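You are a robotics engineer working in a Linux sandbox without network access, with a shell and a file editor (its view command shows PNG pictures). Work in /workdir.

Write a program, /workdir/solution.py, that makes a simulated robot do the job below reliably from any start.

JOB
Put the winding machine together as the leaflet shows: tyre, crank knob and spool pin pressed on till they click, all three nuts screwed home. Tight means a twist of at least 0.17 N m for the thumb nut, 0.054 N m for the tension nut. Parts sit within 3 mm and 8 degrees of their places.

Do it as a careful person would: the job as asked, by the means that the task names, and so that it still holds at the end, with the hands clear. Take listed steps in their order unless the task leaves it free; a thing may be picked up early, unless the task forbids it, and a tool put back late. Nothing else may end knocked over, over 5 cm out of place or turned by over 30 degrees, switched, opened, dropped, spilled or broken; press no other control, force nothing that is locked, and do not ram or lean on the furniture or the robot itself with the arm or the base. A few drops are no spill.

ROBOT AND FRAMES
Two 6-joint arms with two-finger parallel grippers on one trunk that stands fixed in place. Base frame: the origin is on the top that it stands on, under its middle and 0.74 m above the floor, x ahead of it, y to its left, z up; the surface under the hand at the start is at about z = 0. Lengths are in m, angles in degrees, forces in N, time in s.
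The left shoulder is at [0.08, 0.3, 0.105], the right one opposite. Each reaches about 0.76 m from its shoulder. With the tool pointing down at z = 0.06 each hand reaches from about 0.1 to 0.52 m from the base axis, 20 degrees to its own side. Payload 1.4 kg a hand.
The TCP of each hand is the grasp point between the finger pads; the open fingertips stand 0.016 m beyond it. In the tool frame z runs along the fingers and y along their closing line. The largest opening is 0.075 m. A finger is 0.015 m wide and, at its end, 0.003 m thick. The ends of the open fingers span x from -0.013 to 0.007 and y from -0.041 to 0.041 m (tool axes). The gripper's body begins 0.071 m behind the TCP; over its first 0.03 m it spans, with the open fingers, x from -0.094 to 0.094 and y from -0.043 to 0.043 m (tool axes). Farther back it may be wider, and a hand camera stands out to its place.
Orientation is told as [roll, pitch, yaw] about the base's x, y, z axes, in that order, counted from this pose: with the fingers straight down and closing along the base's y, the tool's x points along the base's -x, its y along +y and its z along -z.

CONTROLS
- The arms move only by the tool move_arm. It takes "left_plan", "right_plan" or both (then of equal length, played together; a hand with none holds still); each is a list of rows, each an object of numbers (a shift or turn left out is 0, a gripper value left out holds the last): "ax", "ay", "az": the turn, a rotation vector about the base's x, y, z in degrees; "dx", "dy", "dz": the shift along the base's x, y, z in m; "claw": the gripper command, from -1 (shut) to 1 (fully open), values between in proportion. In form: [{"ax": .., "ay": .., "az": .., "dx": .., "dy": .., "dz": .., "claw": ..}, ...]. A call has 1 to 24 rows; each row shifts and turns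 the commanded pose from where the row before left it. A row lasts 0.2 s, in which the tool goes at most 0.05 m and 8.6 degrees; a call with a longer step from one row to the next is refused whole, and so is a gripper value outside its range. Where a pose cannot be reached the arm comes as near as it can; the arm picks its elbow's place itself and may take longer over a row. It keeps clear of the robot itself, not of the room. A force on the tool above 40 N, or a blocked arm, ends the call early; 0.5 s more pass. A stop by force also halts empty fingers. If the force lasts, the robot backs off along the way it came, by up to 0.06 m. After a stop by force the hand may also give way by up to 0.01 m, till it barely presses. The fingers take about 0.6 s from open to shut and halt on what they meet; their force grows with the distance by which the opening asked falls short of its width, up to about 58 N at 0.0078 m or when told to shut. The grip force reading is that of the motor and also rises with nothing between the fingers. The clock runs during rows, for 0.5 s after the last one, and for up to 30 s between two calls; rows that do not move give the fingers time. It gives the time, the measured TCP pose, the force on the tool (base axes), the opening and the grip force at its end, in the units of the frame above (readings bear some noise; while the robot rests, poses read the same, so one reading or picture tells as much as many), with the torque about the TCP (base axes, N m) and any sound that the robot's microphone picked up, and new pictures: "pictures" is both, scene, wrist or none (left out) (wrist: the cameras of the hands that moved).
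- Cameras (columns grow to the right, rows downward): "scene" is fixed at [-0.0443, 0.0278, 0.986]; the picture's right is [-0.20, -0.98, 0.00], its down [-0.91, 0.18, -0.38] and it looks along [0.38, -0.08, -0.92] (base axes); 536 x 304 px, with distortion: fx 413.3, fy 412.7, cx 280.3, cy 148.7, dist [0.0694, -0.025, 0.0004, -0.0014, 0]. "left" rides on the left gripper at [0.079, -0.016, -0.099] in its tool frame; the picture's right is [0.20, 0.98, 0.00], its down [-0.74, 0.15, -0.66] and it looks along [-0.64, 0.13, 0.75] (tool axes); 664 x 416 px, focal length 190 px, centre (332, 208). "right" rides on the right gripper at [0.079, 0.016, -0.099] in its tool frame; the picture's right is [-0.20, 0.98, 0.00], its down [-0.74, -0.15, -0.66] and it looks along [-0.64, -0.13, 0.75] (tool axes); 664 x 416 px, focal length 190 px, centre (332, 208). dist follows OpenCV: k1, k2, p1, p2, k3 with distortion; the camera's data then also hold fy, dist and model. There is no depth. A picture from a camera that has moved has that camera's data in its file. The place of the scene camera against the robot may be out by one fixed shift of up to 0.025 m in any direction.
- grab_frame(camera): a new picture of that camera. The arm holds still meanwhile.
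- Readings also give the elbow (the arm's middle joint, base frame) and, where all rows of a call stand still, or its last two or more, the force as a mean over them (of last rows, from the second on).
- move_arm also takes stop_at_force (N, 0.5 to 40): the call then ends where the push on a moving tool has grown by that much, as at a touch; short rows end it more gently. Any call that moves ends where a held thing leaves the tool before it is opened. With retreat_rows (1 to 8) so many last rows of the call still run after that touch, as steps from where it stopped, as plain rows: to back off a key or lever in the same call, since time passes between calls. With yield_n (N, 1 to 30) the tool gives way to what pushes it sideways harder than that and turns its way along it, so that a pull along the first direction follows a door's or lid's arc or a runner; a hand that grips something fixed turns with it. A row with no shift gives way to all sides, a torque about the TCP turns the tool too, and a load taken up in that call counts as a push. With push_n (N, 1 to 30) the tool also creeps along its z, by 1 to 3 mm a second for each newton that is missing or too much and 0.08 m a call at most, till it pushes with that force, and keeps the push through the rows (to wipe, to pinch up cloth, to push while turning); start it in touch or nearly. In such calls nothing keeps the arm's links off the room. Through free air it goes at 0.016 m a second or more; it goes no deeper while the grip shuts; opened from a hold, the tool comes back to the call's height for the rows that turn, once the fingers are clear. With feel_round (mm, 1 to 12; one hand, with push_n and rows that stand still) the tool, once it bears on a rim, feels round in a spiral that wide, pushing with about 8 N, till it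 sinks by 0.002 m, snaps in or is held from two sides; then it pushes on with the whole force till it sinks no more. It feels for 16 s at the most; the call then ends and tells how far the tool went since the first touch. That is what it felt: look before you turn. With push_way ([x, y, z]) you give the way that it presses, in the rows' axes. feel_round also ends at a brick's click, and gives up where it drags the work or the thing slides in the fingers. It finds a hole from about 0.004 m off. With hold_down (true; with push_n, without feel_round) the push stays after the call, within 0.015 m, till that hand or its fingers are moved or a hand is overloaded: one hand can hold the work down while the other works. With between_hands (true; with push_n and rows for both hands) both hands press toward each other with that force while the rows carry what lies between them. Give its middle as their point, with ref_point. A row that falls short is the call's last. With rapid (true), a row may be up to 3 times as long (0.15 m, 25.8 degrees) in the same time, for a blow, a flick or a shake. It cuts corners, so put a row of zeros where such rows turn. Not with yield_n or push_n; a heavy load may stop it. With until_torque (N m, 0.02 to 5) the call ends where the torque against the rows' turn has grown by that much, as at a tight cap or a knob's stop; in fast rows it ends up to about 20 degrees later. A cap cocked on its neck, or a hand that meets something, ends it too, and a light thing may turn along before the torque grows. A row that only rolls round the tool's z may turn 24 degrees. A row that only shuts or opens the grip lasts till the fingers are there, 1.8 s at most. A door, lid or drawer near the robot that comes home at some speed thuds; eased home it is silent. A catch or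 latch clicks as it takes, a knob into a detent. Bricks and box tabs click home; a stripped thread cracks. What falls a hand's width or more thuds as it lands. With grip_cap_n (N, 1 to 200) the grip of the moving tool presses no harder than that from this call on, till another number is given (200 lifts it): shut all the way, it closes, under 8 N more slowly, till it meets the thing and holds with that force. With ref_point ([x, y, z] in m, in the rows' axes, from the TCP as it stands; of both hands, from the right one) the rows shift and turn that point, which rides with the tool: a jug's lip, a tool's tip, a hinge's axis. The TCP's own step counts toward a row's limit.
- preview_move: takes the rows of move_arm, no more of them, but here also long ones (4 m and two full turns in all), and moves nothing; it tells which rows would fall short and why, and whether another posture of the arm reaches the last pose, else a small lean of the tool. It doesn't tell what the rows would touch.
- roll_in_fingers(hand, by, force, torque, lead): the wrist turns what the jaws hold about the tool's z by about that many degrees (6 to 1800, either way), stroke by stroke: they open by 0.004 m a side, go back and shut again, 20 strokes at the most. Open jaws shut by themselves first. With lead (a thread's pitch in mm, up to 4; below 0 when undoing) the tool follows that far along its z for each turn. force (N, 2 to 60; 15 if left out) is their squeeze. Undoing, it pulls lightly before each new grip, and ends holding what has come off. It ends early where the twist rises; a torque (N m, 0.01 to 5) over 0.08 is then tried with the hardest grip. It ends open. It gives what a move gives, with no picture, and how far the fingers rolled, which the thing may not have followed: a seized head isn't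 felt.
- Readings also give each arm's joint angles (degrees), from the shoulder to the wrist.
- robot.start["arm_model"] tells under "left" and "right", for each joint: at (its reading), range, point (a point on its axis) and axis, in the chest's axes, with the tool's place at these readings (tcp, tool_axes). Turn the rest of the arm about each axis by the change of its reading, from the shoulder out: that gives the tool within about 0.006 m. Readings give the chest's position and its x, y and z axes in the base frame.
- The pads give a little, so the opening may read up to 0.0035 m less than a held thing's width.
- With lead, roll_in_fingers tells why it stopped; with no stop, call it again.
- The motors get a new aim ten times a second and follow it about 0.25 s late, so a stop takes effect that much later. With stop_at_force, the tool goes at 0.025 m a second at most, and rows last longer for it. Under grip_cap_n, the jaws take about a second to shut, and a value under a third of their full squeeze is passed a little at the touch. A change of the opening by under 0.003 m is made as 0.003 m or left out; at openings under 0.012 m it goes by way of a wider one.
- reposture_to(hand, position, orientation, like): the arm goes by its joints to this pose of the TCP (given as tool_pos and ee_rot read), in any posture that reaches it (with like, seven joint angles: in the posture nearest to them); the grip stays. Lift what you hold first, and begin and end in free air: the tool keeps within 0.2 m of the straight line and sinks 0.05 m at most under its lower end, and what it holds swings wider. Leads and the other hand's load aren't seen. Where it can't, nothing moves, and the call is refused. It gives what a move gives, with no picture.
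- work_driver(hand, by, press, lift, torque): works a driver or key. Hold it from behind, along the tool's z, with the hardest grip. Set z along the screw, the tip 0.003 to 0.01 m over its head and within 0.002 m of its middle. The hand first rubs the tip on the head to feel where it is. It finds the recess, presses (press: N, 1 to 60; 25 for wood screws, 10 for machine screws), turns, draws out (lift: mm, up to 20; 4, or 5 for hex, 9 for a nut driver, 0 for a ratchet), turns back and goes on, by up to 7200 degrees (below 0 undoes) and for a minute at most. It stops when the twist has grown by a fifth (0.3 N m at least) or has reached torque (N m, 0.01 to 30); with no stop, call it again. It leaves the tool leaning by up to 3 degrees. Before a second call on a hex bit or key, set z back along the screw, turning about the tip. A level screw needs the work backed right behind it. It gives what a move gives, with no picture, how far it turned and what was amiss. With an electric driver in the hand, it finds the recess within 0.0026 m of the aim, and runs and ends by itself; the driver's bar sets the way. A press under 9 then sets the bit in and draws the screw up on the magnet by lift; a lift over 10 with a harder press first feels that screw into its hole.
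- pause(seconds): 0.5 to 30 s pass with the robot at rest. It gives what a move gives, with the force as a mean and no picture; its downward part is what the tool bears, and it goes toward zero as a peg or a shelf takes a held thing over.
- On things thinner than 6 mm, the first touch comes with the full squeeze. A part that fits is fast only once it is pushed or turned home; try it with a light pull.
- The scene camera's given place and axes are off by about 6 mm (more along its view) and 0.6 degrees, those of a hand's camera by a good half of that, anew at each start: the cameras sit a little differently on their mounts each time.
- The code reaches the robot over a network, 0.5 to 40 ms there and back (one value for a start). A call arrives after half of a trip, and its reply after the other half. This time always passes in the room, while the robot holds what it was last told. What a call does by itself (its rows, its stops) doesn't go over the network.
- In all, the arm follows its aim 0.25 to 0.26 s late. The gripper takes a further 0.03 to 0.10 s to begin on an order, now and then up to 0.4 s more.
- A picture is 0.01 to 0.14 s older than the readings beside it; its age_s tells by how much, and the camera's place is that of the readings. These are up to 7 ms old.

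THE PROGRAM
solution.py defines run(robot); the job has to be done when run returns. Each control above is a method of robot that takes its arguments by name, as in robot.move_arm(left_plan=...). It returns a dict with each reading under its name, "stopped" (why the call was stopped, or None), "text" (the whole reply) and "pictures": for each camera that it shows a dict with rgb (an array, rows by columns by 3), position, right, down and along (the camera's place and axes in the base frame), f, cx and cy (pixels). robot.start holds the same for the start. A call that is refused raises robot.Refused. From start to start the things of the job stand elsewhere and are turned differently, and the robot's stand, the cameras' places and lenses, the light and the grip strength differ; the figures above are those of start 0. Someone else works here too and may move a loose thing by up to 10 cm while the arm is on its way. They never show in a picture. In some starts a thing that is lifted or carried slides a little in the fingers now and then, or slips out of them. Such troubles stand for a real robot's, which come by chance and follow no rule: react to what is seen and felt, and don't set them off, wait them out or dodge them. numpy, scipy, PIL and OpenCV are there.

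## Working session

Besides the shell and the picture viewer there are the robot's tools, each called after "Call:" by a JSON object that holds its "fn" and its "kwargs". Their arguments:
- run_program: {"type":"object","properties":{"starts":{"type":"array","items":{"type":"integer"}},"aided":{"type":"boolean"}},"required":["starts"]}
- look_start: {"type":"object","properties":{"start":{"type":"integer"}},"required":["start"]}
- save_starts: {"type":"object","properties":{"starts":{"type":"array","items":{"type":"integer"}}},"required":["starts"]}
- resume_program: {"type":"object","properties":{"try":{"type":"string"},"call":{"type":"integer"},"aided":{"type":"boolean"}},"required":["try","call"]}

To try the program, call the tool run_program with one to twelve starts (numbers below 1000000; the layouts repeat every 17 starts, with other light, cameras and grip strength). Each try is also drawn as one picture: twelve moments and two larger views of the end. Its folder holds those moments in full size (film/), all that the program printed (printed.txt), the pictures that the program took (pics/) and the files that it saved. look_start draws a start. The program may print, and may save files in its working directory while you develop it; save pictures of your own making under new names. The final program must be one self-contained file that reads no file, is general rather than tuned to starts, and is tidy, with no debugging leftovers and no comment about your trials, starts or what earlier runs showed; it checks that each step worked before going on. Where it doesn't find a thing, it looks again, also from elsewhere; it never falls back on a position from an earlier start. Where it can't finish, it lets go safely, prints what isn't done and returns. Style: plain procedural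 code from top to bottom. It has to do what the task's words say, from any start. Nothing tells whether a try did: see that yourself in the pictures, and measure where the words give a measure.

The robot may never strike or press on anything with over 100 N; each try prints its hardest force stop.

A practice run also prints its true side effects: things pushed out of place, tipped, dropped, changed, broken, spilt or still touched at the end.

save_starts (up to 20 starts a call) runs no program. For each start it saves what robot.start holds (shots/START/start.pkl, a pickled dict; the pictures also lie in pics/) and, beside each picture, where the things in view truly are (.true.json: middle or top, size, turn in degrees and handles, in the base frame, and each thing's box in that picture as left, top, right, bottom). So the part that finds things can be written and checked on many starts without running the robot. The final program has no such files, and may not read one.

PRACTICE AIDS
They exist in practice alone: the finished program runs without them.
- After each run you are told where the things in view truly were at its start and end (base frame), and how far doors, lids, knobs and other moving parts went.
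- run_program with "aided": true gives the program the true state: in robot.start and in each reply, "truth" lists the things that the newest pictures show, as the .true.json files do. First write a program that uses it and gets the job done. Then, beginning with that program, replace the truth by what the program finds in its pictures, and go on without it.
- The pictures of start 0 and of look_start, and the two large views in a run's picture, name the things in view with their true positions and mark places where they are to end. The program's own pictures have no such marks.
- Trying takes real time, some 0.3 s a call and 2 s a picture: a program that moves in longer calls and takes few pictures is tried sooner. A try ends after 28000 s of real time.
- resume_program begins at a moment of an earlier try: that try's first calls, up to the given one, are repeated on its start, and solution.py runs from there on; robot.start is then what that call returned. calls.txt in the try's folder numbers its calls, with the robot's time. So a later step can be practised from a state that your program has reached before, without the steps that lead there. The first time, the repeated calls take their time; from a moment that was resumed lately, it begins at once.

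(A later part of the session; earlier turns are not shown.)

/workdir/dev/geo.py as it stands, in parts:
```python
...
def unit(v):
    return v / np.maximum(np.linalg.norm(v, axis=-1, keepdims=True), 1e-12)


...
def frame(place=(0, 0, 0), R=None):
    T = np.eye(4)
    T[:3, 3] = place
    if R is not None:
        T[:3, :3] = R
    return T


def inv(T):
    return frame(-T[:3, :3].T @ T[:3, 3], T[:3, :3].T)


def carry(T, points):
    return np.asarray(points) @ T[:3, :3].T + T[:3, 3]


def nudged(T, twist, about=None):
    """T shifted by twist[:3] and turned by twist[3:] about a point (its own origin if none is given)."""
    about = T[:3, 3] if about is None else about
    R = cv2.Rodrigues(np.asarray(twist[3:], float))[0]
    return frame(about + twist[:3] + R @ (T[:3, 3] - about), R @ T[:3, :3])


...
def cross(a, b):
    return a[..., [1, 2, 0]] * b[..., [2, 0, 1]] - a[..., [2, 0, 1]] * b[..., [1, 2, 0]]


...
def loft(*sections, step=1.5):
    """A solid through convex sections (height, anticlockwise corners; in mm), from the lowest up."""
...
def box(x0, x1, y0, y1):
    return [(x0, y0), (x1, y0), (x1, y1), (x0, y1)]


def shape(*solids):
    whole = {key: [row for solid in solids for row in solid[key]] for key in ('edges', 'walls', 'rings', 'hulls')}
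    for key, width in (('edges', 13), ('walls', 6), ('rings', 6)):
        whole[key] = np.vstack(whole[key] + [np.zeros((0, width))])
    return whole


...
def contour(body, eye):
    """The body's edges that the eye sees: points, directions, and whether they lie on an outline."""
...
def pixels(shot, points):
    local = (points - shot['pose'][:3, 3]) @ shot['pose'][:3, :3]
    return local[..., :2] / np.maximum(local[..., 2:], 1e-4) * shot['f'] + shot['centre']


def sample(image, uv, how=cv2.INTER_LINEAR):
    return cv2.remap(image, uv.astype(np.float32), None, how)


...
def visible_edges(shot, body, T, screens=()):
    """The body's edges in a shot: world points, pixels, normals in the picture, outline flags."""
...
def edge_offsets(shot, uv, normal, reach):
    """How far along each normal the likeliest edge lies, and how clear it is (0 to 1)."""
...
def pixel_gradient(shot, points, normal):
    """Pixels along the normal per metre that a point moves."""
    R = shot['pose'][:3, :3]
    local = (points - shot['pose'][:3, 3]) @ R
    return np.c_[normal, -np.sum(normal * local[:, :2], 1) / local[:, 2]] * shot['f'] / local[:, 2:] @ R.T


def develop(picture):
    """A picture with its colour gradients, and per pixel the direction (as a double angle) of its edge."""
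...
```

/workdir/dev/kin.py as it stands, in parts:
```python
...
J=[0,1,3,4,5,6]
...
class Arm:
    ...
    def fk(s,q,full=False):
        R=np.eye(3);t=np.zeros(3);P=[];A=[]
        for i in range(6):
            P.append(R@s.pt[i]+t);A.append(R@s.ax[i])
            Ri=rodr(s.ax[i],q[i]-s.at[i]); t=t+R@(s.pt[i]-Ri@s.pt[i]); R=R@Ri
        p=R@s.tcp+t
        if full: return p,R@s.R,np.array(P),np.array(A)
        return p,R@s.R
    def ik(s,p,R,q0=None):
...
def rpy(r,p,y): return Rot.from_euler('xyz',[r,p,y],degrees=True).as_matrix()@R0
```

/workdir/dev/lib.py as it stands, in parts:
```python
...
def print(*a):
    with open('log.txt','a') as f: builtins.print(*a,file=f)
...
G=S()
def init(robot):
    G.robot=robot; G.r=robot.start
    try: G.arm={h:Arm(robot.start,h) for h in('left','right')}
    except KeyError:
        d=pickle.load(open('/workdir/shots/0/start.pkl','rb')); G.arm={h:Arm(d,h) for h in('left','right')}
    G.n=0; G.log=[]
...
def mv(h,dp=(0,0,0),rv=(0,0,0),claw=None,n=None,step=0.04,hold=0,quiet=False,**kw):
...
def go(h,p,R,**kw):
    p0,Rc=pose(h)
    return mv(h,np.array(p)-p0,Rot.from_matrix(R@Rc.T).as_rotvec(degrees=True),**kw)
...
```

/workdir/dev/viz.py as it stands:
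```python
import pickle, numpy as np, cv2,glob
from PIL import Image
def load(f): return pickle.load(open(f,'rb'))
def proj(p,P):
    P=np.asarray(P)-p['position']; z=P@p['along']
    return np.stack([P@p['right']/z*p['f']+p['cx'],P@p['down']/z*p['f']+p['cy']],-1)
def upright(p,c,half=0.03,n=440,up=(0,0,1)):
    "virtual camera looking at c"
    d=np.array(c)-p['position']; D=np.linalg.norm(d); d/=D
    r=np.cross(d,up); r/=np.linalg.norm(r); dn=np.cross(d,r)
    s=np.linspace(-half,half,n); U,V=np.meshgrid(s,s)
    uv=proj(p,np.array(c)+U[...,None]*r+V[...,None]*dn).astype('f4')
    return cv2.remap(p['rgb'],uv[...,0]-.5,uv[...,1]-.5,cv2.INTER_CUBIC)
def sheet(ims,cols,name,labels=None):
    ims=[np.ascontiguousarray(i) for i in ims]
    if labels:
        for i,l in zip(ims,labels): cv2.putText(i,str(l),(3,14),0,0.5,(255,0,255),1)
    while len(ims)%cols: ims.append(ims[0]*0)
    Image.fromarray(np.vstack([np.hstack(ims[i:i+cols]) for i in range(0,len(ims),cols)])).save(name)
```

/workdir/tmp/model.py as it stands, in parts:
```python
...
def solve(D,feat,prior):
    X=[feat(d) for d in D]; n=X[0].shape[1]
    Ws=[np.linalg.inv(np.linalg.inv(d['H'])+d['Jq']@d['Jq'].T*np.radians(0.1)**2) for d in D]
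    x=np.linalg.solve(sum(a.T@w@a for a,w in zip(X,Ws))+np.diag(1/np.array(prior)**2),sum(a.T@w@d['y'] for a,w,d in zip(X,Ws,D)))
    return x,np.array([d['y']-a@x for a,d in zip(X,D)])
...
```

View /workdir/tmp/a.png

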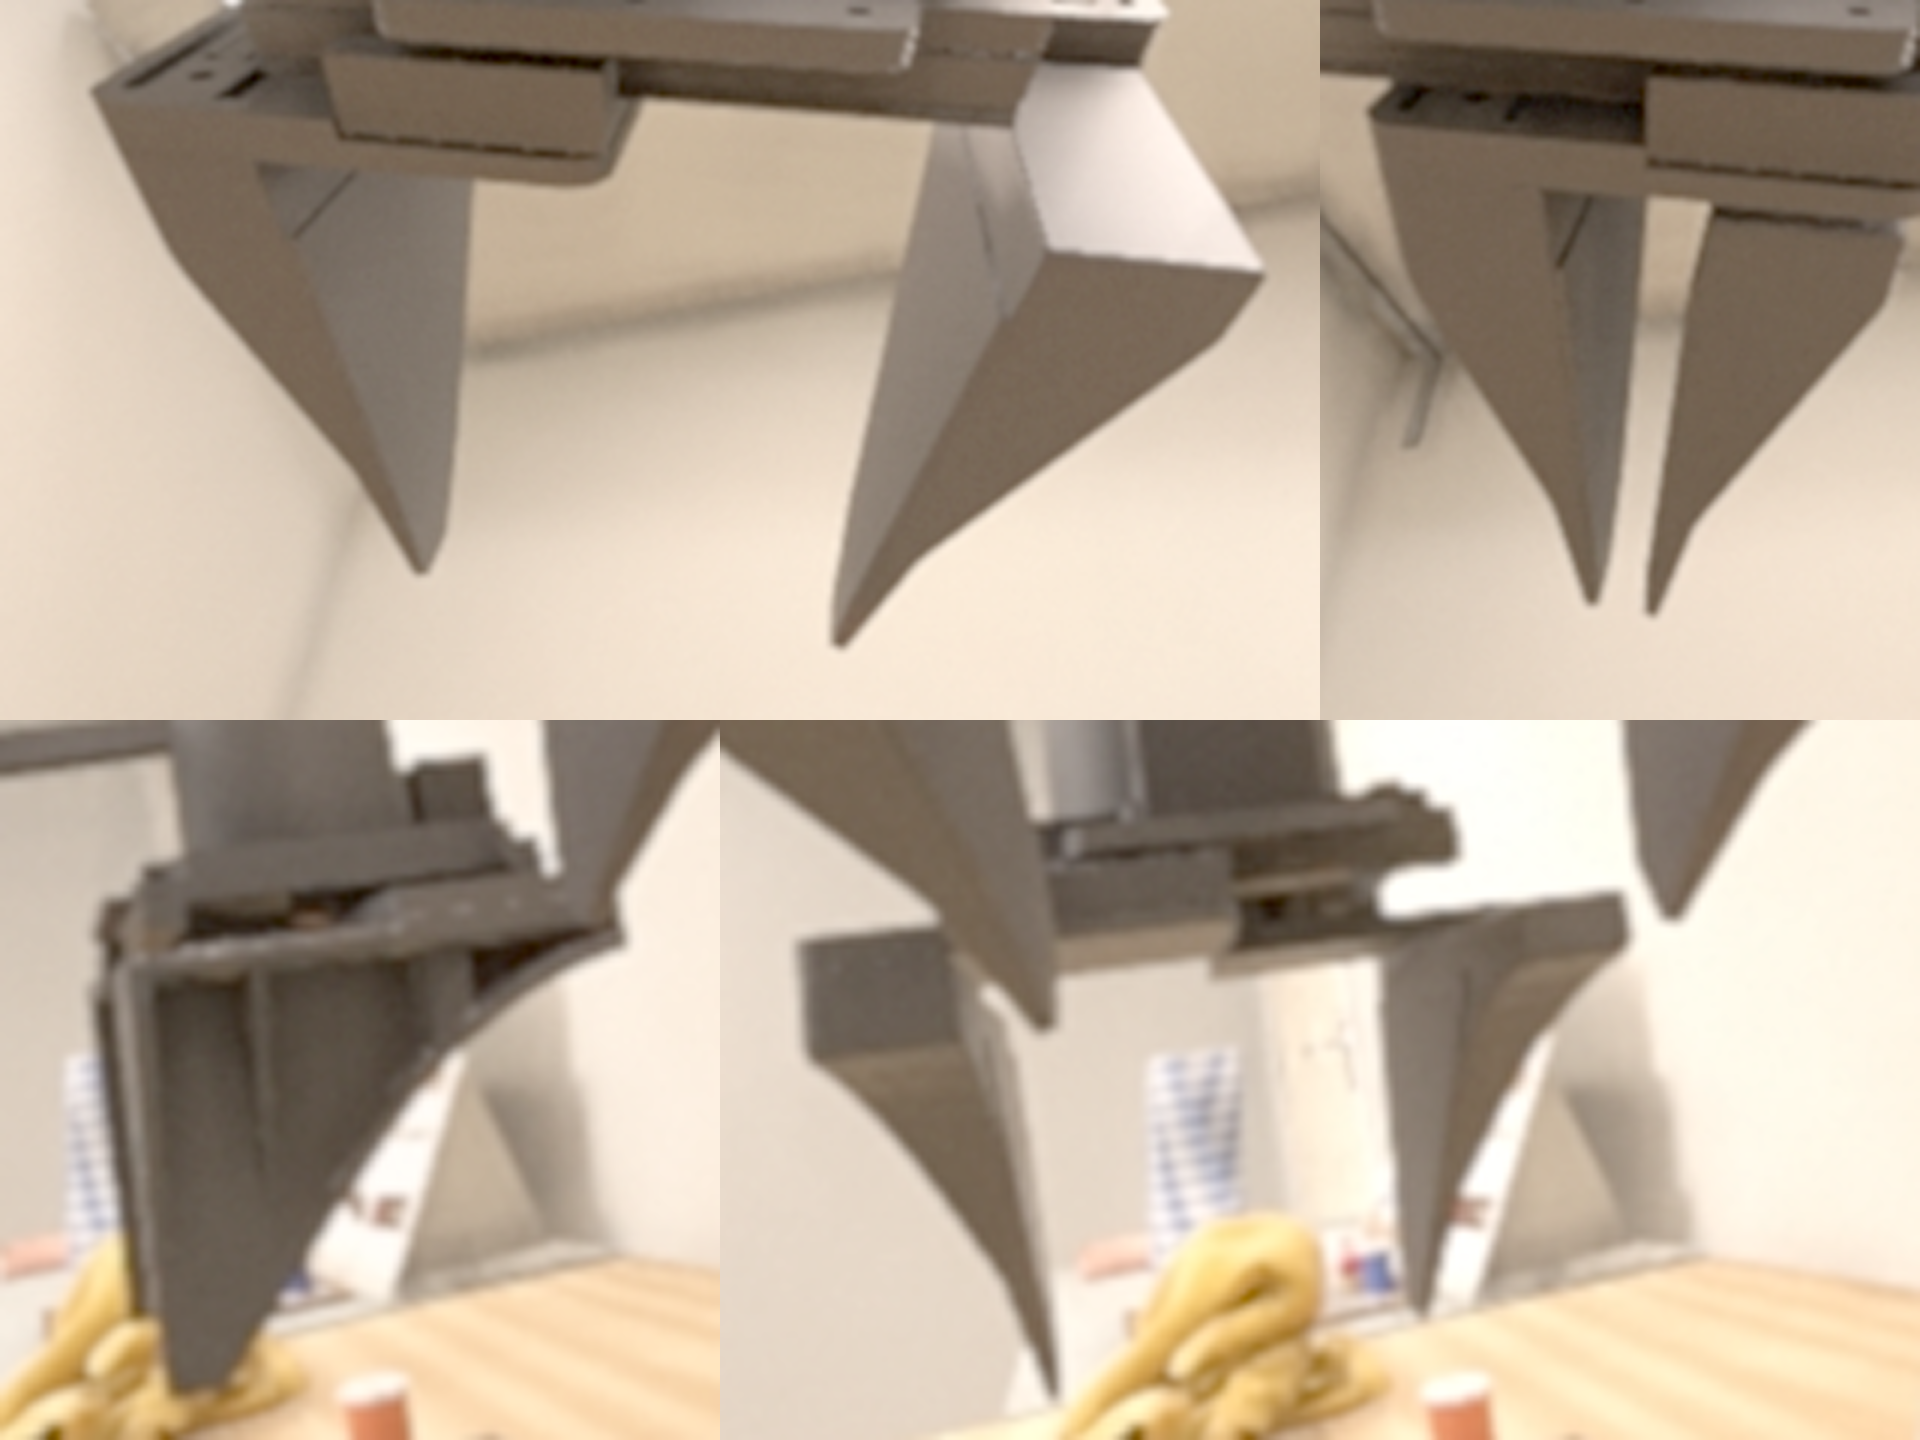

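```bash
cd /workdir; cat > dev/fitshape.py <<'E'
from geo import *
from viz import *
from scipy.spatial import cKDTree
def shot_of(pic,pose=None):
    s=develop(pic); s['pose']=frame(pic['position'],np.array([pic['right'],pic['down'],pic['along']]).T) if pose is None else pose
    return s
def fitshape(make,par,sig,views,groups,reaches=(4,3,2,1.5,1,1,1),inner=0.3,verbose=True,s0=0.35):
    """make(par)->dict name->body. views: dict(shot, items=[(name,T)], groups=[keys], screens=fn(bodies), mask=fn(P_local)).
    groups: key -> dict(sig=6, about=3, x=6) : twists applied to the things"""
    keys=[k for k in par if k in sig]; p0=dict(par); gk=list(groups); N=len(keys)+6*len(gk)
    for g in groups.values(): g.setdefault('x',np.zeros(6))
    def pose(v,T):
        for k in v['groups']: T=nudged(T,groups[k]['x'],groups[k]['about'])
        return T
    for reach in reaches:
        B=make(par); Bd=[make({**par,k:par[k]+0.1}) for k in keys]
        H=np.zeros((N,N)); b=np.zeros(N); E=[]
        for v in views:
            sh=v['shot']; v['posed']=[(B[n],pose(v,T)) for n,T in v['items']]
            for k,(name,_) in enumerate(v['items']):
                T=v['posed'][k][1]; scr=[q for j,q in enumerate(v['posed']) if j!=k]+v.get('screens',[])
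                P,uv,n,out=visible_edges(sh,B[name],T,scr)
                if 'mask' in v:
                    m=v['mask'](carry(inv(T),P),out); P,uv,n,out=P[m],uv[m],n[m],out[m]
                if len(P)<3: continue
                e,c=edge_offsets(sh,uv,n,reach); g=pixel_gradient(sh,P,n); J=np.zeros((len(P),N))
                eye=carry(inv(T),sh['pose'][:3,3])
                for i,bd in enumerate(Bd):
                    Q,W,_=contour(bd[name],eye); Q=carry(T,Q); W=W@T[:3,:3].T
                    t=unit(pixels(sh,Q+1e-4*W)-pixels(sh,Q)); f=lambda n_:np.c_[n_[:,0]**2-n_[:,1]**2,2*n_[:,0]*n_[:,1]]*1e-3
                    d,j=cKDTree(np.c_[Q,f(t[:,::-1]*[1,-1])]).query(np.c_[P,f(n)])
                    dq=Q[j]-P; dq-=W[j]*np.sum(dq*W[j],1)[:,None]
                    J[:,i]=np.where(np.linalg.norm(dq,axis=1)<0.25e-3,np.sum(dq*g,1)/0.1,0)
                for key in v['groups']:
                    o=len(keys)+6*gk.index(key); J[:,o:o+6]=np.c_[g,cross(P-groups[key]['about'],g)]
                s=max(s0,reach*0.5); w=c/(1+(e/s)**2)**2/s**2*np.where(out,1,inner)*v.get('w',1)
                H+=J.T@(J*w[:,None]); b+=J.T@(w*e); E.append(e[c>0.5])
        S=np.r_[[sig[k] for k in keys],np.concatenate([groups[k]['sig'] for k in gk])]+1e-9
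        x=np.r_[[par[k]-p0[k] for k in keys],np.concatenate([groups[k]['x'] for k in gk])]
        A=H*S*S[:,None]+np.eye(N); dx=S*np.linalg.solve(A,S*b-x/S)
        for i,k in enumerate(keys): par[k]+=float(np.clip(dx[i],-2,2))
        for i,k in enumerate(gk): groups[k]['x']=groups[k]['x']+dx[len(keys)+6*i:][:6]
        if verbose: print(reach,'med |e| %.2f'%np.median(abs(np.concatenate(E))),len(np.concatenate(E)))
    sd=S*np.sqrt(np.diag(np.linalg.inv(A))); B=make(par)
    for v in views: v['posed']=[(B[n],pose(v,T)) for n,T in v['items']]
    print(' '.join('%s=%.2f(%.2f)'%(k,par[k],s) for k,s in zip(keys,sd)))
    return par
def show(v,centre,half=45,k=5,gamma=0.7,rot=True):
    sh=v['shot']; u,w=pixels(sh,np.array(centre)); A=np.array([[k,0,k*(half-u)],[0,k,k*(half-w)]],float)
    im=cv2.warpAffine((255*(sh['image']/255)**gamma).astype('u1'),A,(int(2*half*k),int(2*half*k)),flags=cv2.INTER_CUBIC)
    for i,(body,T) in enumerate(v['posed']):
        P,uv,n,out=visible_edges(sh,body,T,[q for j,q in enumerate(v['posed']) if j!=i]+v.get('screens',[]))
        for q,o in zip(uv@A[:,:2].T+A[:,2],out): cv2.circle(im,(int(round(q[0]*16)),int(round(q[1]*16))),16,(0,255,255) if o else (255,0,255),-1,cv2.LINE_AA,4)
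    return im[::-1,::-1] if rot else im
E
cat > tmp/fing.py <<'E'
import sys;sys.path.insert(0,'dev')
from fitshape import *
from kin import rpy
np.set_printoptions(precision=2,suppress=True,linewidth=150)
def make(p):
    zs=[-60,p['z2'],-28,-15,p['z1'],8,16]
    t=lambda z:np.interp(z,[-60,p['z2'],p['z1'],16],[p['t3'],p['t2'],p['t1'],p['t0']])
    far=[p['f%d'%i] for i in range(7)]
    near=lambda z:p['n0']+p['ns']*(16-z)/50
    out={}
    for nm,s in(('p',1),('m',-1)):
        out[nm]=shape(loft(*[(z,box(f,near(z),*sorted((s*p['g'],s*(p['g']+t(z)))))) for z,f in zip(zs,far)],step=2))
    return out
par=dict(z2=-42,z1=-3,t3=24,t2=22,t1=5,t0=2,n0=5,ns=0,g=0,f0=-60,f1=-35,f2=-25,f3=-18,f4=-12,f5=-8,f6=-4)
sig={k:3 for k in par}; sig['g']=0.3
views=[];groups={}
def add(pic,st,h,key):
    sh=shot_of(pic); Tt=frame(st[h+'_tool_pos'],rpy(*st[h+'_ee_rot'])); sh['pose']=inv(Tt)@sh['pose']; w=st[h+'_width']
    sh.pop('edges')
    groups.setdefault(key,dict(sig=np.r_[[0.003]*3,[0.006]*3],about=sh['pose'][:3,3]))
    views.append(dict(shot=sh,items=[('p',frame((0,w/2,0))),('m',frame((0,-w/2,0)))],groups=[key],mask=lambda P,o:P[:,2]>-0.046,h=h))
for i in (0,2,4,5,8,10,12,13):
    r=load('runs/007_start5/s%03d.pkl'%i); add(r['pic'],r['state'],r['cam'],(5,r['cam']))
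print(views[0]['shot']['pose'],views[4]['shot']['pose'])
fitshape(make,par,sig,views,groups,reaches=(12,10,8,6,4,3,2,2,1.5,1,1))
for k,g in groups.items(): print(k,g['x'][:3]*1e3,np.degrees(g['x'][3:]))
sheet([show(views[i],(0,0,-0.02),150,2.2) for i in(0,1,3,4,5,7)],3,'tmp/a.png')
pickle.dump(par,open('tmp/fing.pkl','wb'))
E
python tmp/fing.py
```

```text
[[ 0.2  -0.74 -0.64  0.08]
 [ 0.98  0.15  0.13 -0.02]
 [-0.   -0.66  0.75 -0.1 ]
 [ 0.    0.    0.    1.  ]] [[-0.2  -0.74 -0.64  0.08]
 [ 0.98 -0.15 -0.13  0.02]
 [-0.   -0.66  0.75 -0.1 ]
 [ 0.    0.    0.    1.  ]]
12 med |e| 3.37 1464
10 med |e| 2.07 1472
8 med |e| 0.84 1488
6 med |e| 0.51 1464
4 med |e| 0.41 1449
3 med |e| 0.31 1434
2 med |e| 0.25 1394
2 med |e| 0.21 1378
1.5 med |e| 0.19 1358
1 med |e| 0.16 1308
1 med |e| 0.15 1323
z2=-44.09(1.30) z1=-11.49(0.36) t3=25.84(1.96) t2=20.38(0.55) t1=7.00(0.10) t0=2.24(0.08) n0=10.76(1.05) ns=0.62(0.28) g=0.39(0.04) f0=-59.91(2.98) f1=-37.07(1.35) f2=-29.92(1.15) f3=-23.46(1.15) f4=-21.97(1.09) f5=-9.01(1.08) f6=-0.68(1.17)
(5, 'left') [-5.86 -1.44  0.15] [-0.14  0.23 -0.15]
(5, 'right') [-8.46  2.89  1.17] [-0.28 -0.27 -0.13]
```

View /workdir/tmp/a.png

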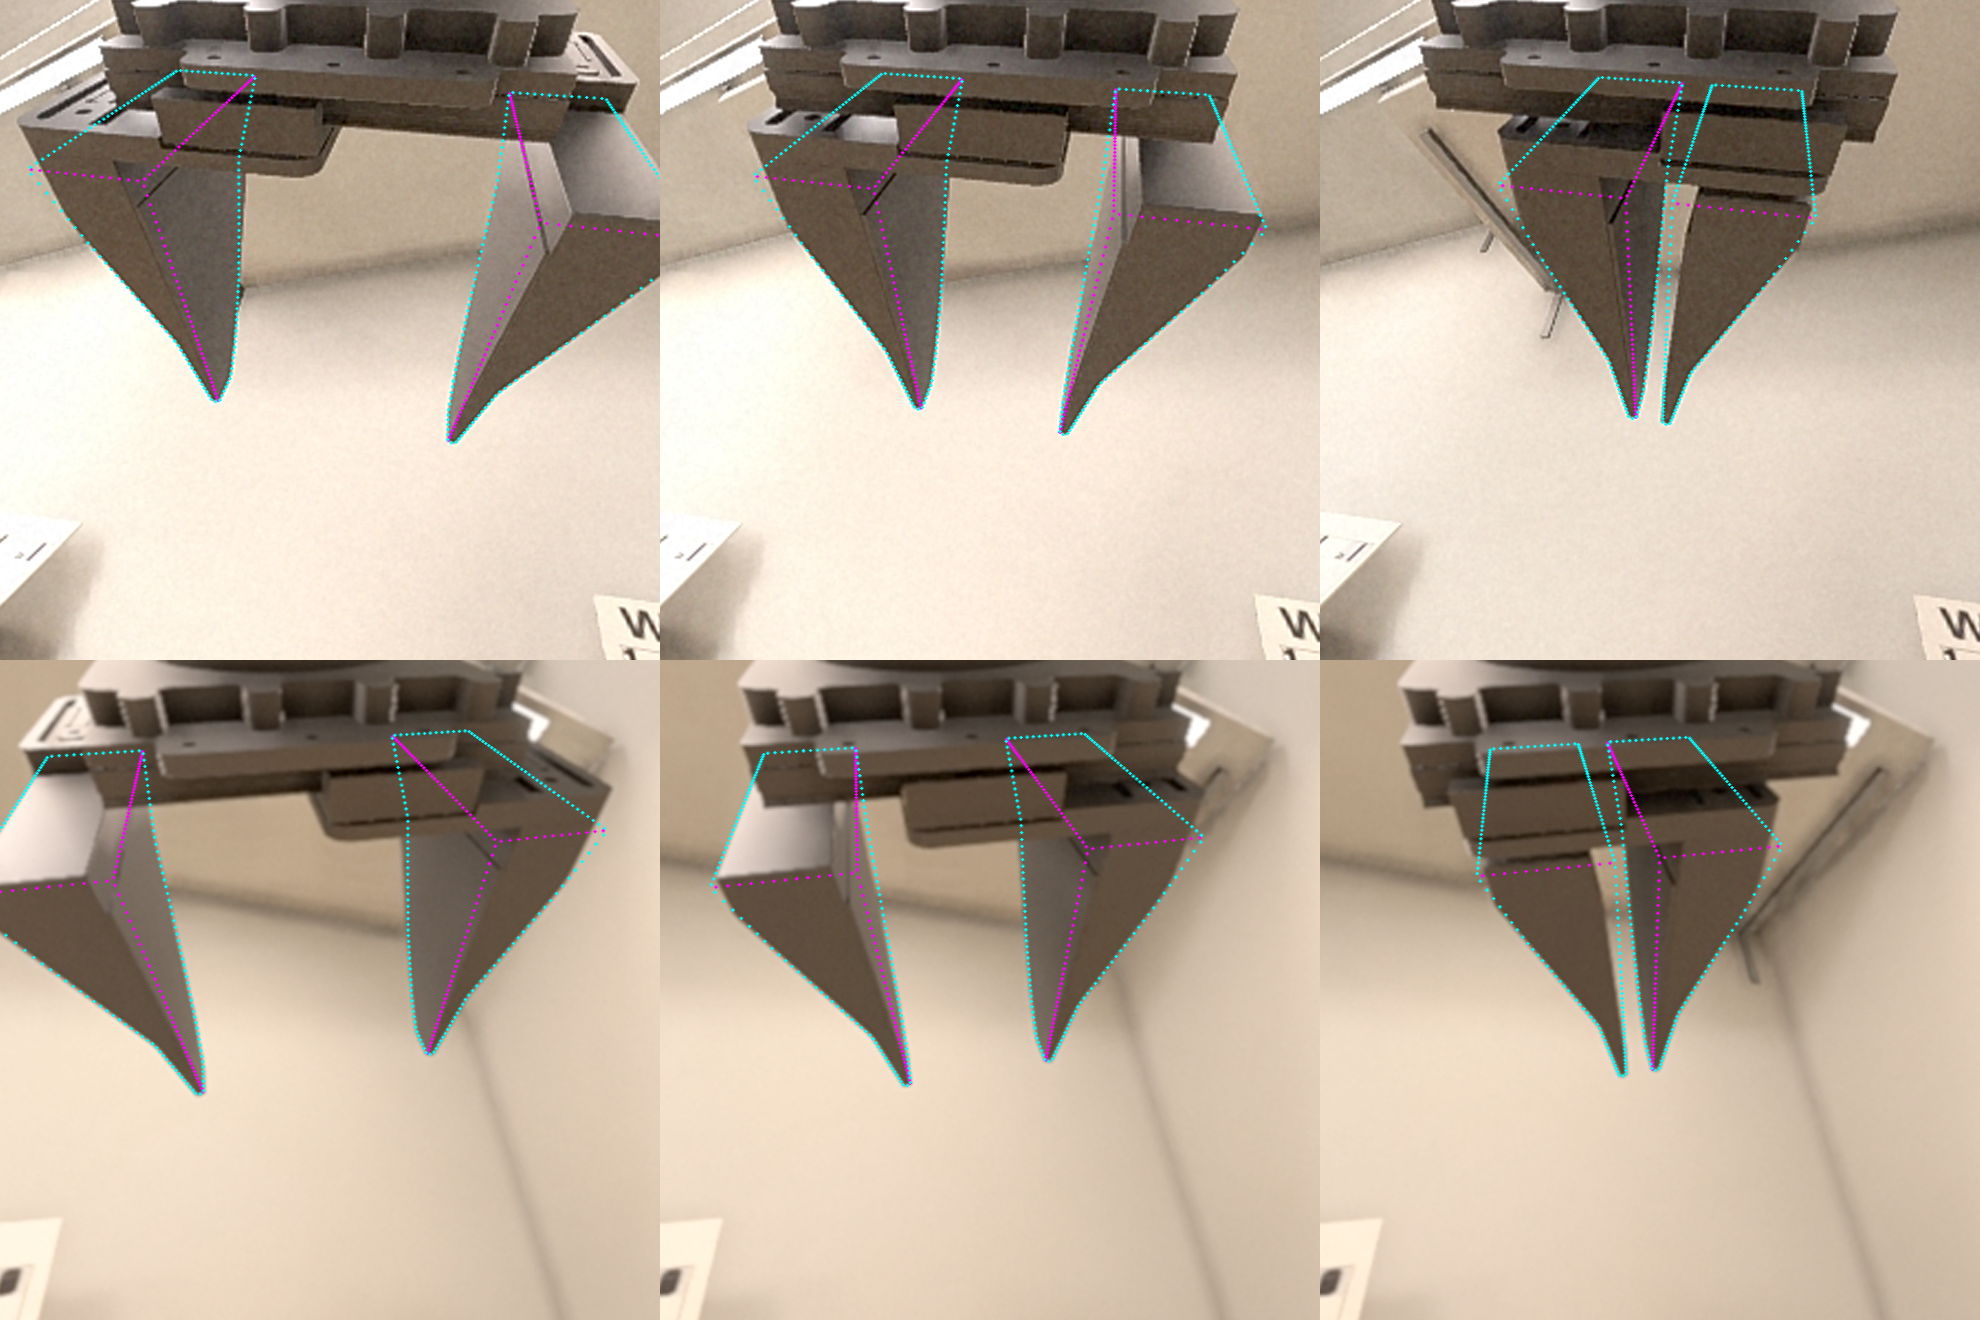

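```bash
cd /workdir; cat > tmp/fing.py <<'E'
import sys;sys.path.insert(0,'dev')
from fitshape import *
from kin import rpy
np.set_printoptions(precision=2,suppress=True,linewidth=150)
def make(p):
    zs=[-62,p['z2'],p['z1'],p['zf'],16]
    t=lambda z:np.interp(z,[-62,p['z2'],p['z1'],16],[p['t3'],p['t2'],p['t1'],p['t0']])
    c=lambda z:np.interp(z,[-62,p['z2'],p['z1'],16],[p['c2']*1.5,p['c2'],p['c1'],0])
    far=[p['f%d'%i] for i in range(5)]
    near=lambda z:p['n0']+p['ns']*(16-z)/50
    out={}
    for nm,s in(('p',1),('m',-1)):
        out[nm]=shape(loft(*[(z,[(f,s*p['g']),(near(z),s*(p['g']+c(z))),(near(z),s*(p['g']+t(z))),(f,s*(p['g']+t(z)))][::s]) for z,f in zip(zs,far)],step=2.5))
    return out
par=dict(z2=-44,z1=-11.5,zf=2,t3=25,t2=20.4,t1=7,t0=2.2,n0=4,ns=0.6,g=0.3,c1=0.3,c2=2,f0=-62,f1=-44,f2=-27,f3=-19,f4=-7)
sig={k:3 for k in par}; sig['g']=0.3
views=[];groups={}
def add(pic,st,h,key):
    sh=shot_of(pic); Tt=frame(st[h+'_tool_pos'],rpy(*st[h+'_ee_rot'])); sh['pose']=inv(Tt)@sh['pose']; w=st[h+'_width']
    sh.pop('edges')
    groups.setdefault(key,dict(sig=np.r_[[0.003]*3,[0.005]*3],about=sh['pose'][:3,3]))
    views.append(dict(shot=sh,items=[('p',frame((0,w/2,0))),('m',frame((0,-w/2,0)))],groups=[key],mask=lambda P,o:(P[:,2]>-0.046)&o,h=h,key=key))
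for i in (0,2,4,5,8,10,12,13):
    r=load('runs/007_start5/s%03d.pkl'%i); add(r['pic'],r['state'],r['cam'],(5,r['cam']))
for s in range(17):
    d=load(f'shots/{s}/start.pkl')
    for h in('left','right'): add(d['pictures'][h],d,h,(s,h))
# coarse: translation search
B=make(par)
def score(v,dx):
    sh=v['shot']; tot=0
    if 'c' not in v:
        v['c']=[visible_edges(sh,B[n],T) for n,T in v['items']]
    for P,uv,n,o in v['c']:
        m=o&(P[:,2]>-0.04); q=pixels(sh,P[m][None]+dx[:,None]); g=sample(sh['gx'],q).sum(2)*n[m,0]+sample(sh['gy'],q).sum(2)*n[m,1]
        tot=tot+np.sqrt(abs(g)).sum(1)
    return tot
r=np.arange(-9,9.1,1)*1e-3; D=np.stack(np.meshgrid(r,r,r),-1).reshape(-1,3)
for k,g in groups.items():
    sc=sum(score(v,D) for v in views if v['key']==k); g['x']=np.r_[D[sc.argmax()],0,0,0]
print(np.mean([g['x'] for g in groups.values()],0)*1e3)
fitshape(make,par,sig,views,groups,reaches=(3,2,2,1.5,1,1,1,1,1,1))
X_=np.array([g['x'] for g in groups.values()]); print(X_.mean(0)*1e3,X_.std(0)*1e3)
print({k:(g['x']*1e3).round(1).tolist() for k,g in groups.items() if k[0] in(0,5,7,8,9,16)})
sheet([show(views[i],(0,0,-0.015),100,3) for i in(0,3,7,10,21,30)],3,'tmp/a.png')
pickle.dump((par,groups),open('tmp/fing.pkl','wb'))
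E
time python tmp/fing.py
```

```text
[1.18 0.15 0.79 0.   0.   0.  ]
3 med |e| 0.46 4807
2 med |e| 0.17 4859
2 med |e| 0.15 4855
1.5 med |e| 0.15 4814
1 med |e| 0.14 4803
1 med |e| 0.15 4812
1 med |e| 0.12 4772
1 med |e| 0.11 4770
1 med |e| 0.12 4856
1 med |e| 0.11 4843
z2=-46.02(1.90) z1=-13.24(0.21) zf=2.47(1.03) t3=25.00(3.00) t2=19.10(0.73) t1=6.78(0.06) t0=2.34(0.06) n0=5.08(0.50) ns=2.00(0.14) g=0.57(0.04) c1=0.32(0.09) c2=2.31(0.14) f0=-62.00(3.00) f1=-45.25(1.07) f2=-29.00(0.52) f3=-18.19(0.92) f4=-6.29(0.53)
[-0.03  0.08  0.95 -0.43  0.24 -0.24] [2.79 2.18 3.26 4.54 3.1  3.55]
{(5, 'left'): [-0.3, -1.6, 2.0, -6.6, -1.8, -1.2], (5, 'right'): [-2.8, 3.3, 3.0, -0.6, -11.0, -1.9], (0, 'left'): [1.2, 3.6, -0.5, -4.3, 1.6, 1.2], (0, 'right'): [-1.4, -0.5, -0.9, -0.2, -2.1, -3.7], (7, 'left'): [-1.3, -0.9, 5.8, -2.9, 2.0, 3.7], (7, 'right'): [-2.0, -3.1, 0.3, 3.9, 1.2, -3.5], (8, 'left'): [1.6, -3.5, -3.4, -4.3, -1.9, 2.7], (8, 'right'): [-0.0, 0.8, 1.9, 2.5, 4.9, -3.6], (9, 'left'): [0.5, 0.4, 5.4, -4.2, 3.9, 4.1], (9, 'right'): [4.7, 0.5, -2.0, -0.4, 2.7, 0.8], (16, 'left'): [0.1, 1.0, 3.4, -1.0, 3.3, 2.0], (16, 'right'): [-1.7, -2.2, 4.5, 4.7, 0.4, -3.2]}
real	0m18.610s
user	0m24.213s
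sys	0m0.954s
```

View /workdir/tmp/a.png

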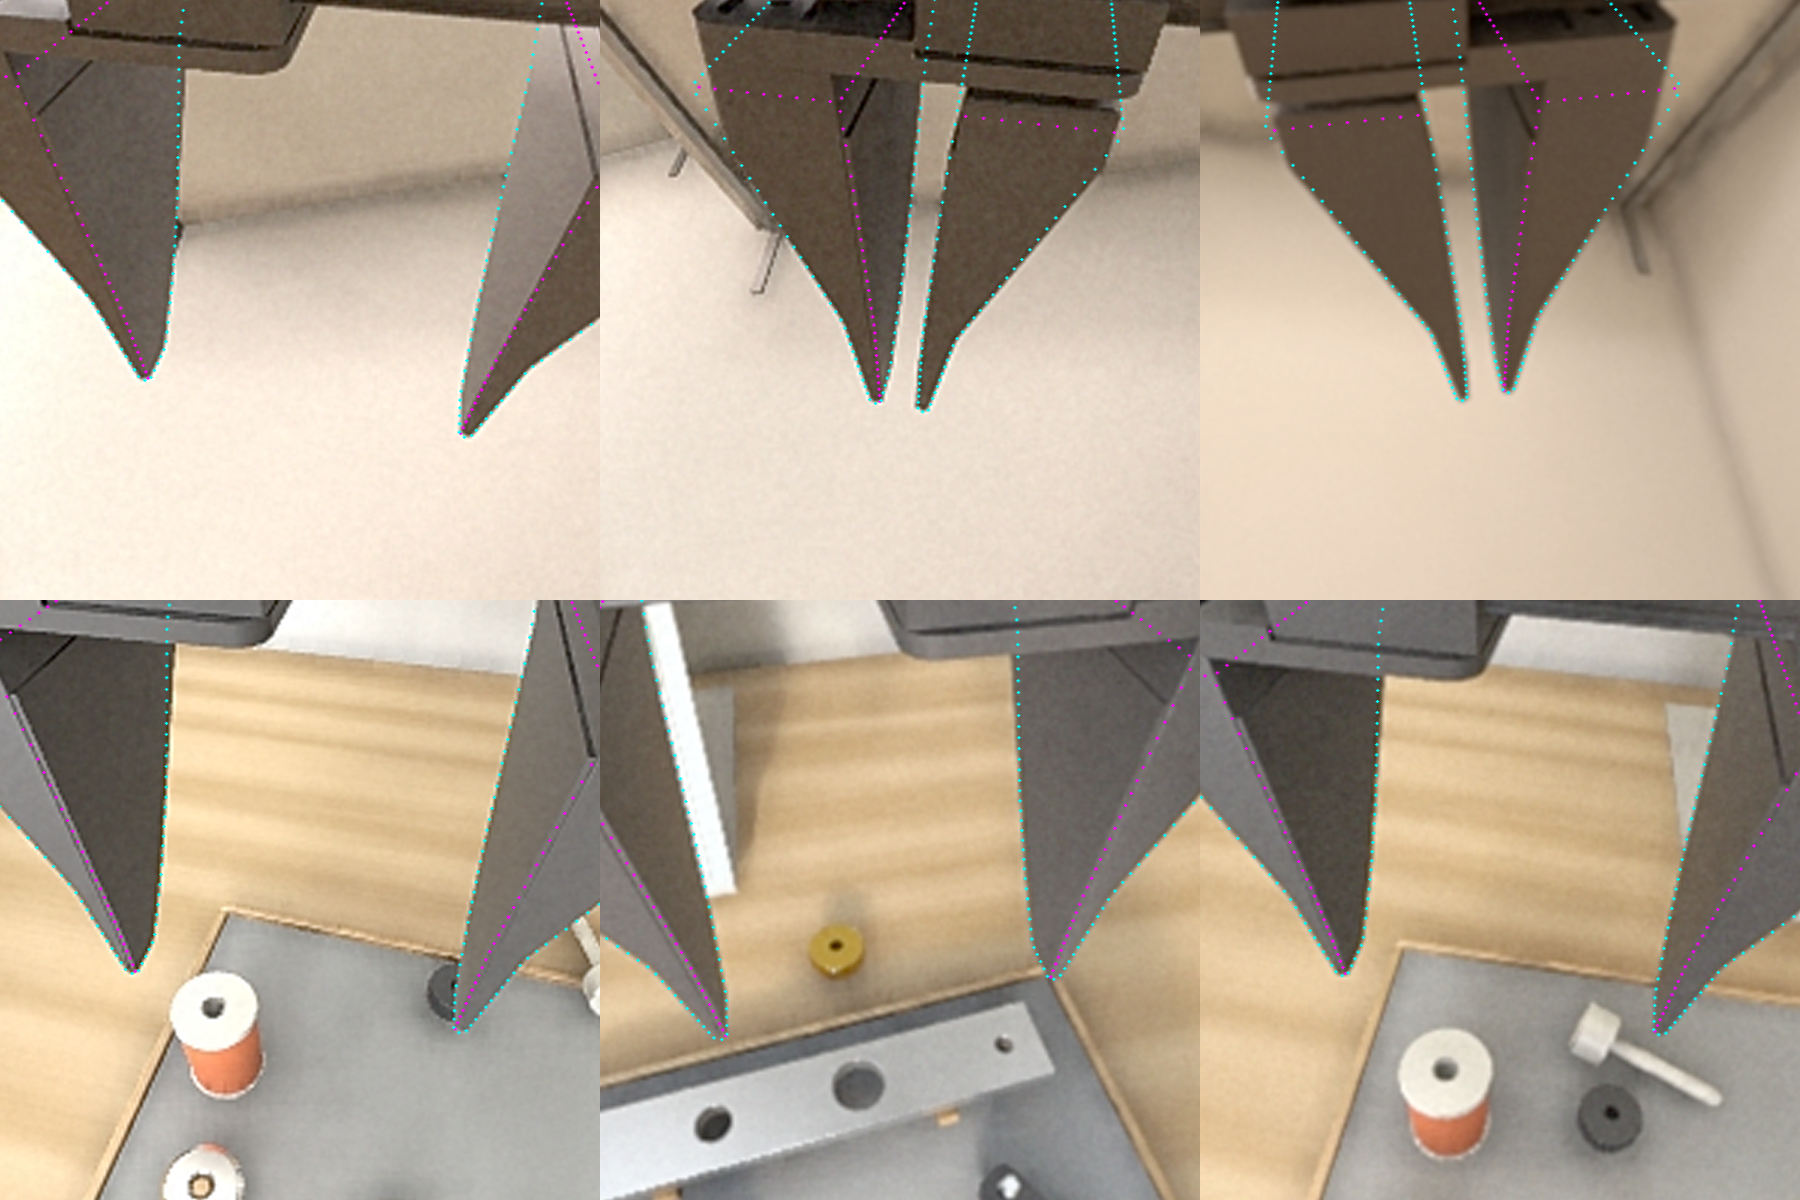

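```bash
cd /workdir
python -c "
import pickle
r=pickle.load(open('runs/007_start5/s020.pkl','rb'))
print({k:v for k,v in r['pic'].items() if k!='rgb'}); print(r['state'])
d=pickle.load(open('shots/0/start.pkl','rb')); print(d['arm_model']['left'])
"
cat > solution.py <<'E'
import sys; sys.path.insert(0,'/workdir/dev')
from lib import *
def run(robot):
    init(robot); out=[]
    for h,s in(('left',1),('right',-1)):
        for P in([0.25,0.0,0.07],):
            go(h,[P[0],P[1],0.13],rpy(0,0,-50*s)); go(h,[P[0],P[1],0.09],rpy(0,0,-50*s))
            arm=G.arm[h]; q0=arm.ik(*pose(h))[0]; p0,R0_=arm.fk(q0)
            seq=[0.15]*8+[-0.15]*16+[0.15]*16+[-0.15]*8
            qa=q0.copy()
            for d in seq:
                qb=qa+np.radians(d)*np.array([1,1,1,2,2,2]); pa,Ra=arm.fk(qa); pb,Rb=arm.fk(qb)
                mv(h,pb-pa,Rot.from_matrix(Rb@Ra.T).as_rotvec(degrees=True),quiet=True); qa=qb
                out.append((h,G.r['time'],qa-q0,arm.ik(*pose(h))[0]-q0,G.r[h+'_force'],G.r[h+'_ft_torque']))
        go(h,[0.3,0.3*s,0.13],rpy(0,0,0))
    pickle.dump(out,open('fric.pkl','wb'))
E
```

```text
{'position': array([0.207 , 0.2841, 0.0678]), 'right': array([ 0.4932,  0.8541, -0.1653]), 'down': array([0.0014, 0.1891, 0.9819]), 'along': array([ 0.87  , -0.4845,  0.0921]), 'f': 190.5, 'cx': 332.0, 'cy': 208.0, 'age_s': 0.046}
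{'stopped': None, 'time': 56.7, 'left_tool_pos': [0.3176, 0.2209, 0.0754], 'left_ee_rot': [0.1, -54.8, -36.9], 'left_force': [-0.4, -1.1, 3.8], 'left_ft_torque': [0.02, 0.11, 0.07], 'left_width': 0.0749, 'left_gripper_force': 0.1, 'left_joint angles': [4.4, -34.7, 0.0, 154.0, 10.5, 64.0, -20.1], 'left_elbow': [-0.07, 0.3099, 0.3219], 'right_tool_pos': [0.2993, -0.2997, 0.1396], 'right_ee_rot': [-0.1, -19.7, 0.2], 'right_force': [-0.7, 0.9, -0.5], 'right_ft_torque': [0.0, -0.03, 0.03], 'right_width': 0.075, 'right_gripper_force': 0.1, 'right_joint angles': [0.1, -15.7, 0.0, 114.6, 61.4, 90.1, -0.1], 'right_elbow': [0.008, -0.3, 0.3589], "left joints allow a turn about the tool's z of": [100.0, -150.0], 'chest position': [0.0, -0.0001, 0.105], 'chest axes': [[1.0, 0.0, 0.0], [0.0, 1.0, 0.0], [0.0, 0.0, 1.0]]}
{'at': [0.42, 25.74, 0.0, 76.89, 79.71, 89.74, 0.41], 'range': [[-148.0, 173.0], [-88.0, 118.0], [0.0, 0.0], [2.0, 175.0], [-88.0, 88.0], [2.0, 178.0], [-118.0, 118.0]], 'point': [[0.06, 0.3, -0.0409], [0.08, 0.2998, 0.0], [0.08, 0.2998, 0.0], [0.1947, 0.299, 0.2378], [0.4468, 0.2971, 0.2428], [0.4833, 0.2969, 0.1673], [0.4424, 0.297, 0.1336]], 'axis': [[0.0, 0.0, -1.0], [0.0073, 1.0, 0.0], [0.0, 0.0, 0.0], [0.0073, 1.0, 0.0], [0.0073, 1.0, 0.0], [0.9991, -0.0073, -0.0408], [0.0408, 0.0043, 0.9992]], 'slides': [False, False, False, False, False, False, False], 'tcp': [0.3931, 0.2965, 0.0045], 'tool_axes': [[-0.9992, 0.0001, 0.0408], [-0.0001, 1.0, -0.0043], [-0.0408, -0.0043, -0.9992]]}
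```

Call:
{"fn": "run_program", "kwargs": {"starts": [5,0], "aided": true}}

```text
start 5: the program ran to its end; ended at 81 s after 102 calls; force stops 0; side effects: none; picture: runs/008_start5/film.png
truly, at the start (base frame, m): winding machine base middle [0.289, -0.004, 0.027], turned 1.0 degrees; winder spindle middle [0.267, 0.238, 0.029], turned 157.0 degrees; drive wheel middle [0.344, -0.18, 0.029], turned -87.0 degrees; spacer middle [0.339, -0.293, 0.016], turned 83.0 degrees; spacer middle [0.262, -0.321, 0.016], turned 92.0 degrees; bearing bar middle [0.427, -0.23, 0.017], turned -87.0 degrees; crank arm middle [0.264, -0.182, 0.016], turned -87.0 degrees; steel bobbin middle [0.309, 0.251, 0.012], turned -163.0 degrees; tension disc middle [0.347, 0.312, 0.016], turned -90.0 degrees; tension disc middle [0.347, 0.25, 0.016], turned -90.0 degrees; winder spool middle [0.403, 0.311, 0.028], turned 162.0 degrees; rubber tyre middle [0.14, 0.257, 0.005], turned -83.0 degrees; thumb nut middle [0.279, -0.259, 0.013], turned -87.0 degrees; thumb nut middle [0.313, -0.331, 0.013], turned -6.0 degrees; crank knob middle [0.264, 0.312, 0.014], turned 144.0 degrees; tension nut middle [0.437, 0.198, 0.013], turned -73.0 degrees
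truly, at the end (base frame, m): winding machine base middle [0.289, -0.004, 0.027], turned 1.0 degrees; winder spindle middle [0.267, 0.238, 0.029], turned 157.0 degrees; drive wheel middle [0.344, -0.18, 0.029], turned -87.0 degrees; spacer middle [0.339, -0.293, 0.016], turned 83.0 degrees; spacer middle [0.262, -0.321, 0.016], turned 92.0 degrees; bearing bar middle [0.427, -0.23, 0.017], turned -87.0 degrees; crank arm middle [0.264, -0.182, 0.016], turned -87.0 degrees; steel bobbin middle [0.309, 0.251, 0.012], turned -163.0 degrees; tension disc middle [0.347, 0.312, 0.016], turned -90.0 degrees; tension disc middle [0.347, 0.25, 0.016], turned -90.0 degrees; winder spool middle [0.403, 0.311, 0.028], turned 162.0 degrees; rubber tyre middle [0.14, 0.257, 0.005], turned -83.0 degrees; thumb nut middle [0.279, -0.259, 0.013], turned -87.0 degrees; thumb nut middle [0.313, -0.331, 0.013], turned -6.0 degrees; crank knob middle [0.264, 0.312, 0.014], turned 144.0 degrees; tension nut middle [0.437, 0.198, 0.013], turned -73.0 degrees

start 0: the program ran to its end; ended at 84 s after 102 calls; force stops 0; side effects: none; picture: runs/008_start0/film.png
truly, at the start (base frame, m): winding machine base middle [0.291, 0.002, 0.027], turned 171.0 degrees; winder spindle middle [0.354, 0.2, 0.029], turned -93.0 degrees; drive wheel middle [0.383, -0.184, 0.029], turned -102.0 degrees; spacer middle [0.492, -0.346, 0.008], turned 81.0 degrees; spacer middle [0.401, -0.282, 0.016], turned -31.0 degrees; bearing bar middle [0.449, -0.255, 0.017], turned -102.0 degrees; crank arm middle [0.305, -0.165, 0.016], turned -102.0 degrees; steel bobbin middle [0.165, 0.195, 0.006], turned -102.0 degrees; tension disc middle [0.36, 0.324, 0.016], turned -93.0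 degrees; tension disc middle [0.357, 0.262, 0.016], turned -93.0 degrees; winder spool middle [0.404, 0.332, 0.028], turned 17.0 degrees; rubber tyre middle [0.29, 0.225, 0.011], turned -76.0 degrees; thumb nut middle [0.313, -0.301, 0.013], turned 9.0 degrees; thumb nut middle [0.342, -0.263, 0.013], turned 164.0 degrees; crank knob middle [0.159, 0.249, 0.008], turned 117.0 degrees; tension nut middle [0.403, 0.208, 0.013], turned -9.0 degrees
truly, at the end (base frame, m): winding machine base middle [0.291, 0.002, 0.027], turned 171.0 degrees; winder spindle middle [0.354, 0.2, 0.029], turned -93.0 degrees; drive wheel middle [0.383, -0.184, 0.029], turned -102.0 degrees; spacer middle [0.492, -0.346, 0.008], turned 81.0 degrees; spacer middle [0.401, -0.282, 0.016], turned -31.0 degrees; bearing bar middle [0.449, -0.255, 0.017], turned -102.0 degrees; crank arm middle [0.305, -0.165, 0.016], turned -102.0 degrees; steel bobbin middle [0.165, 0.195, 0.006], turned -102.0 degrees; tension disc middle [0.36, 0.324, 0.016], turned -93.0 degrees; tension disc middle [0.357, 0.262, 0.016], turned -93.0 degrees; winder spool middle [0.404, 0.332, 0.028], turned 17.0 degrees; rubber tyre middle [0.29, 0.225, 0.011], turned -76.0 degrees; thumb nut middle [0.313, -0.301, 0.013], turned 9.0 degrees; thumb nut middle [0.342, -0.263, 0.013], turned 164.0 degrees; crank knob middle [0.159, 0.249, 0.008], turned 117.0 degrees; tension nut middle [0.403, 0.208, 0.013], turned -9.0 degrees
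```

```bash
cd /workdir; python -c "import matplotlib; print(matplotlib.__version__)"; cat > tmp/a.py <<'E'
import pickle,numpy as np,cv2
from PIL import Image
rows=[]
for s in(5,0):
    D=pickle.load(open(f'runs/008_start{s}/fric.pkl','rb'))
    for h in('left','right'):
        a=np.degrees([d[2] for d in D if d[0]==h]); q=np.degrees([d[3] for d in D if d[0]==h]); ims=[]
        for j in range(6):
            im=np.full((300,300,3),255,'u1'); k=100 if j<3 else 50
            for v in np.arange(-3,3.1,0.5):
                cv2.line(im,(0,int(150-v*k)),(300,int(150-v*k)),(220,220,220)); cv2.line(im,(int(150+v*k),0),(int(150+v*k),300),(220,220,220))
            p=np.c_[150+a[:,j]*k,150-q[:,j]*k].astype('i4'); cv2.polylines(im,[p],False,(255,0,0))
            for x in p: cv2.circle(im,tuple(map(int,x)),2,(0,0,0),-1)
            ims.append(im)
        rows.append(np.hstack(ims))
Image.fromarray(np.vstack(rows)).save('tmp/a.png')
for d in D[:48:3]: print(d[1],d[4],d[5])
E
python tmp/a.py
```

```text
4.1 [-0.2, 0.2, -0.2] [-0.05, 0.03, -0.03]
6.3 [-0.3, 0.5, 0.8] [-0.08, 0.01, -0.04]
8.6 [1.7, -2.9, 0.5] [-0.01, 0.02, 0.02]
10.9 [2.8, -6.3, 1.3] [0.06, -0.01, 0.07]
13.2 [-1.6, -1.3, -0.5] [0.03, 0.01, 0.04]
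15.5 [-2.1, 2.6, -2.3] [-0.02, 0.0, 0.03]
17.9 [-4.4, 5.1, -3.5] [0.01, -0.02, 0.08]
20.2 [0.5, -1.3, -0.5] [0.05, 0.0, 0.03]
22.4 [3.9, -5.4, 1.6] [0.07, 0.03, -0.05]
24.8 [3.8, -4.8, 1.5] [0.05, 0.0, -0.08]
27.2 [3.2, -5.2, 2.0] [0.04, 0.05, -0.01]
29.4 [2.9, -3.5, 2.8] [-0.01, -0.01, -0.07]
31.7 [-4.1, 5.9, -1.6] [-0.01, -0.05, -0.08]
34.0 [-0.4, 2.0, -0.1] [-0.05, 0.01, -0.03]
36.3 [2.5, -3.5, 1.1] [0.1, -0.04, 0.07]
38.6 [0.1, -0.5, -0.5] [0.03, -0.04, 0.05]Traceback (most recent call last):
  File "<string>", line 1, in <module>
    import matplotlib; print(matplotlib.__version__)
    ^^^^^^^^^^^^^^^^^
ModuleNotFoundError: No module named 'matplotlib'
```

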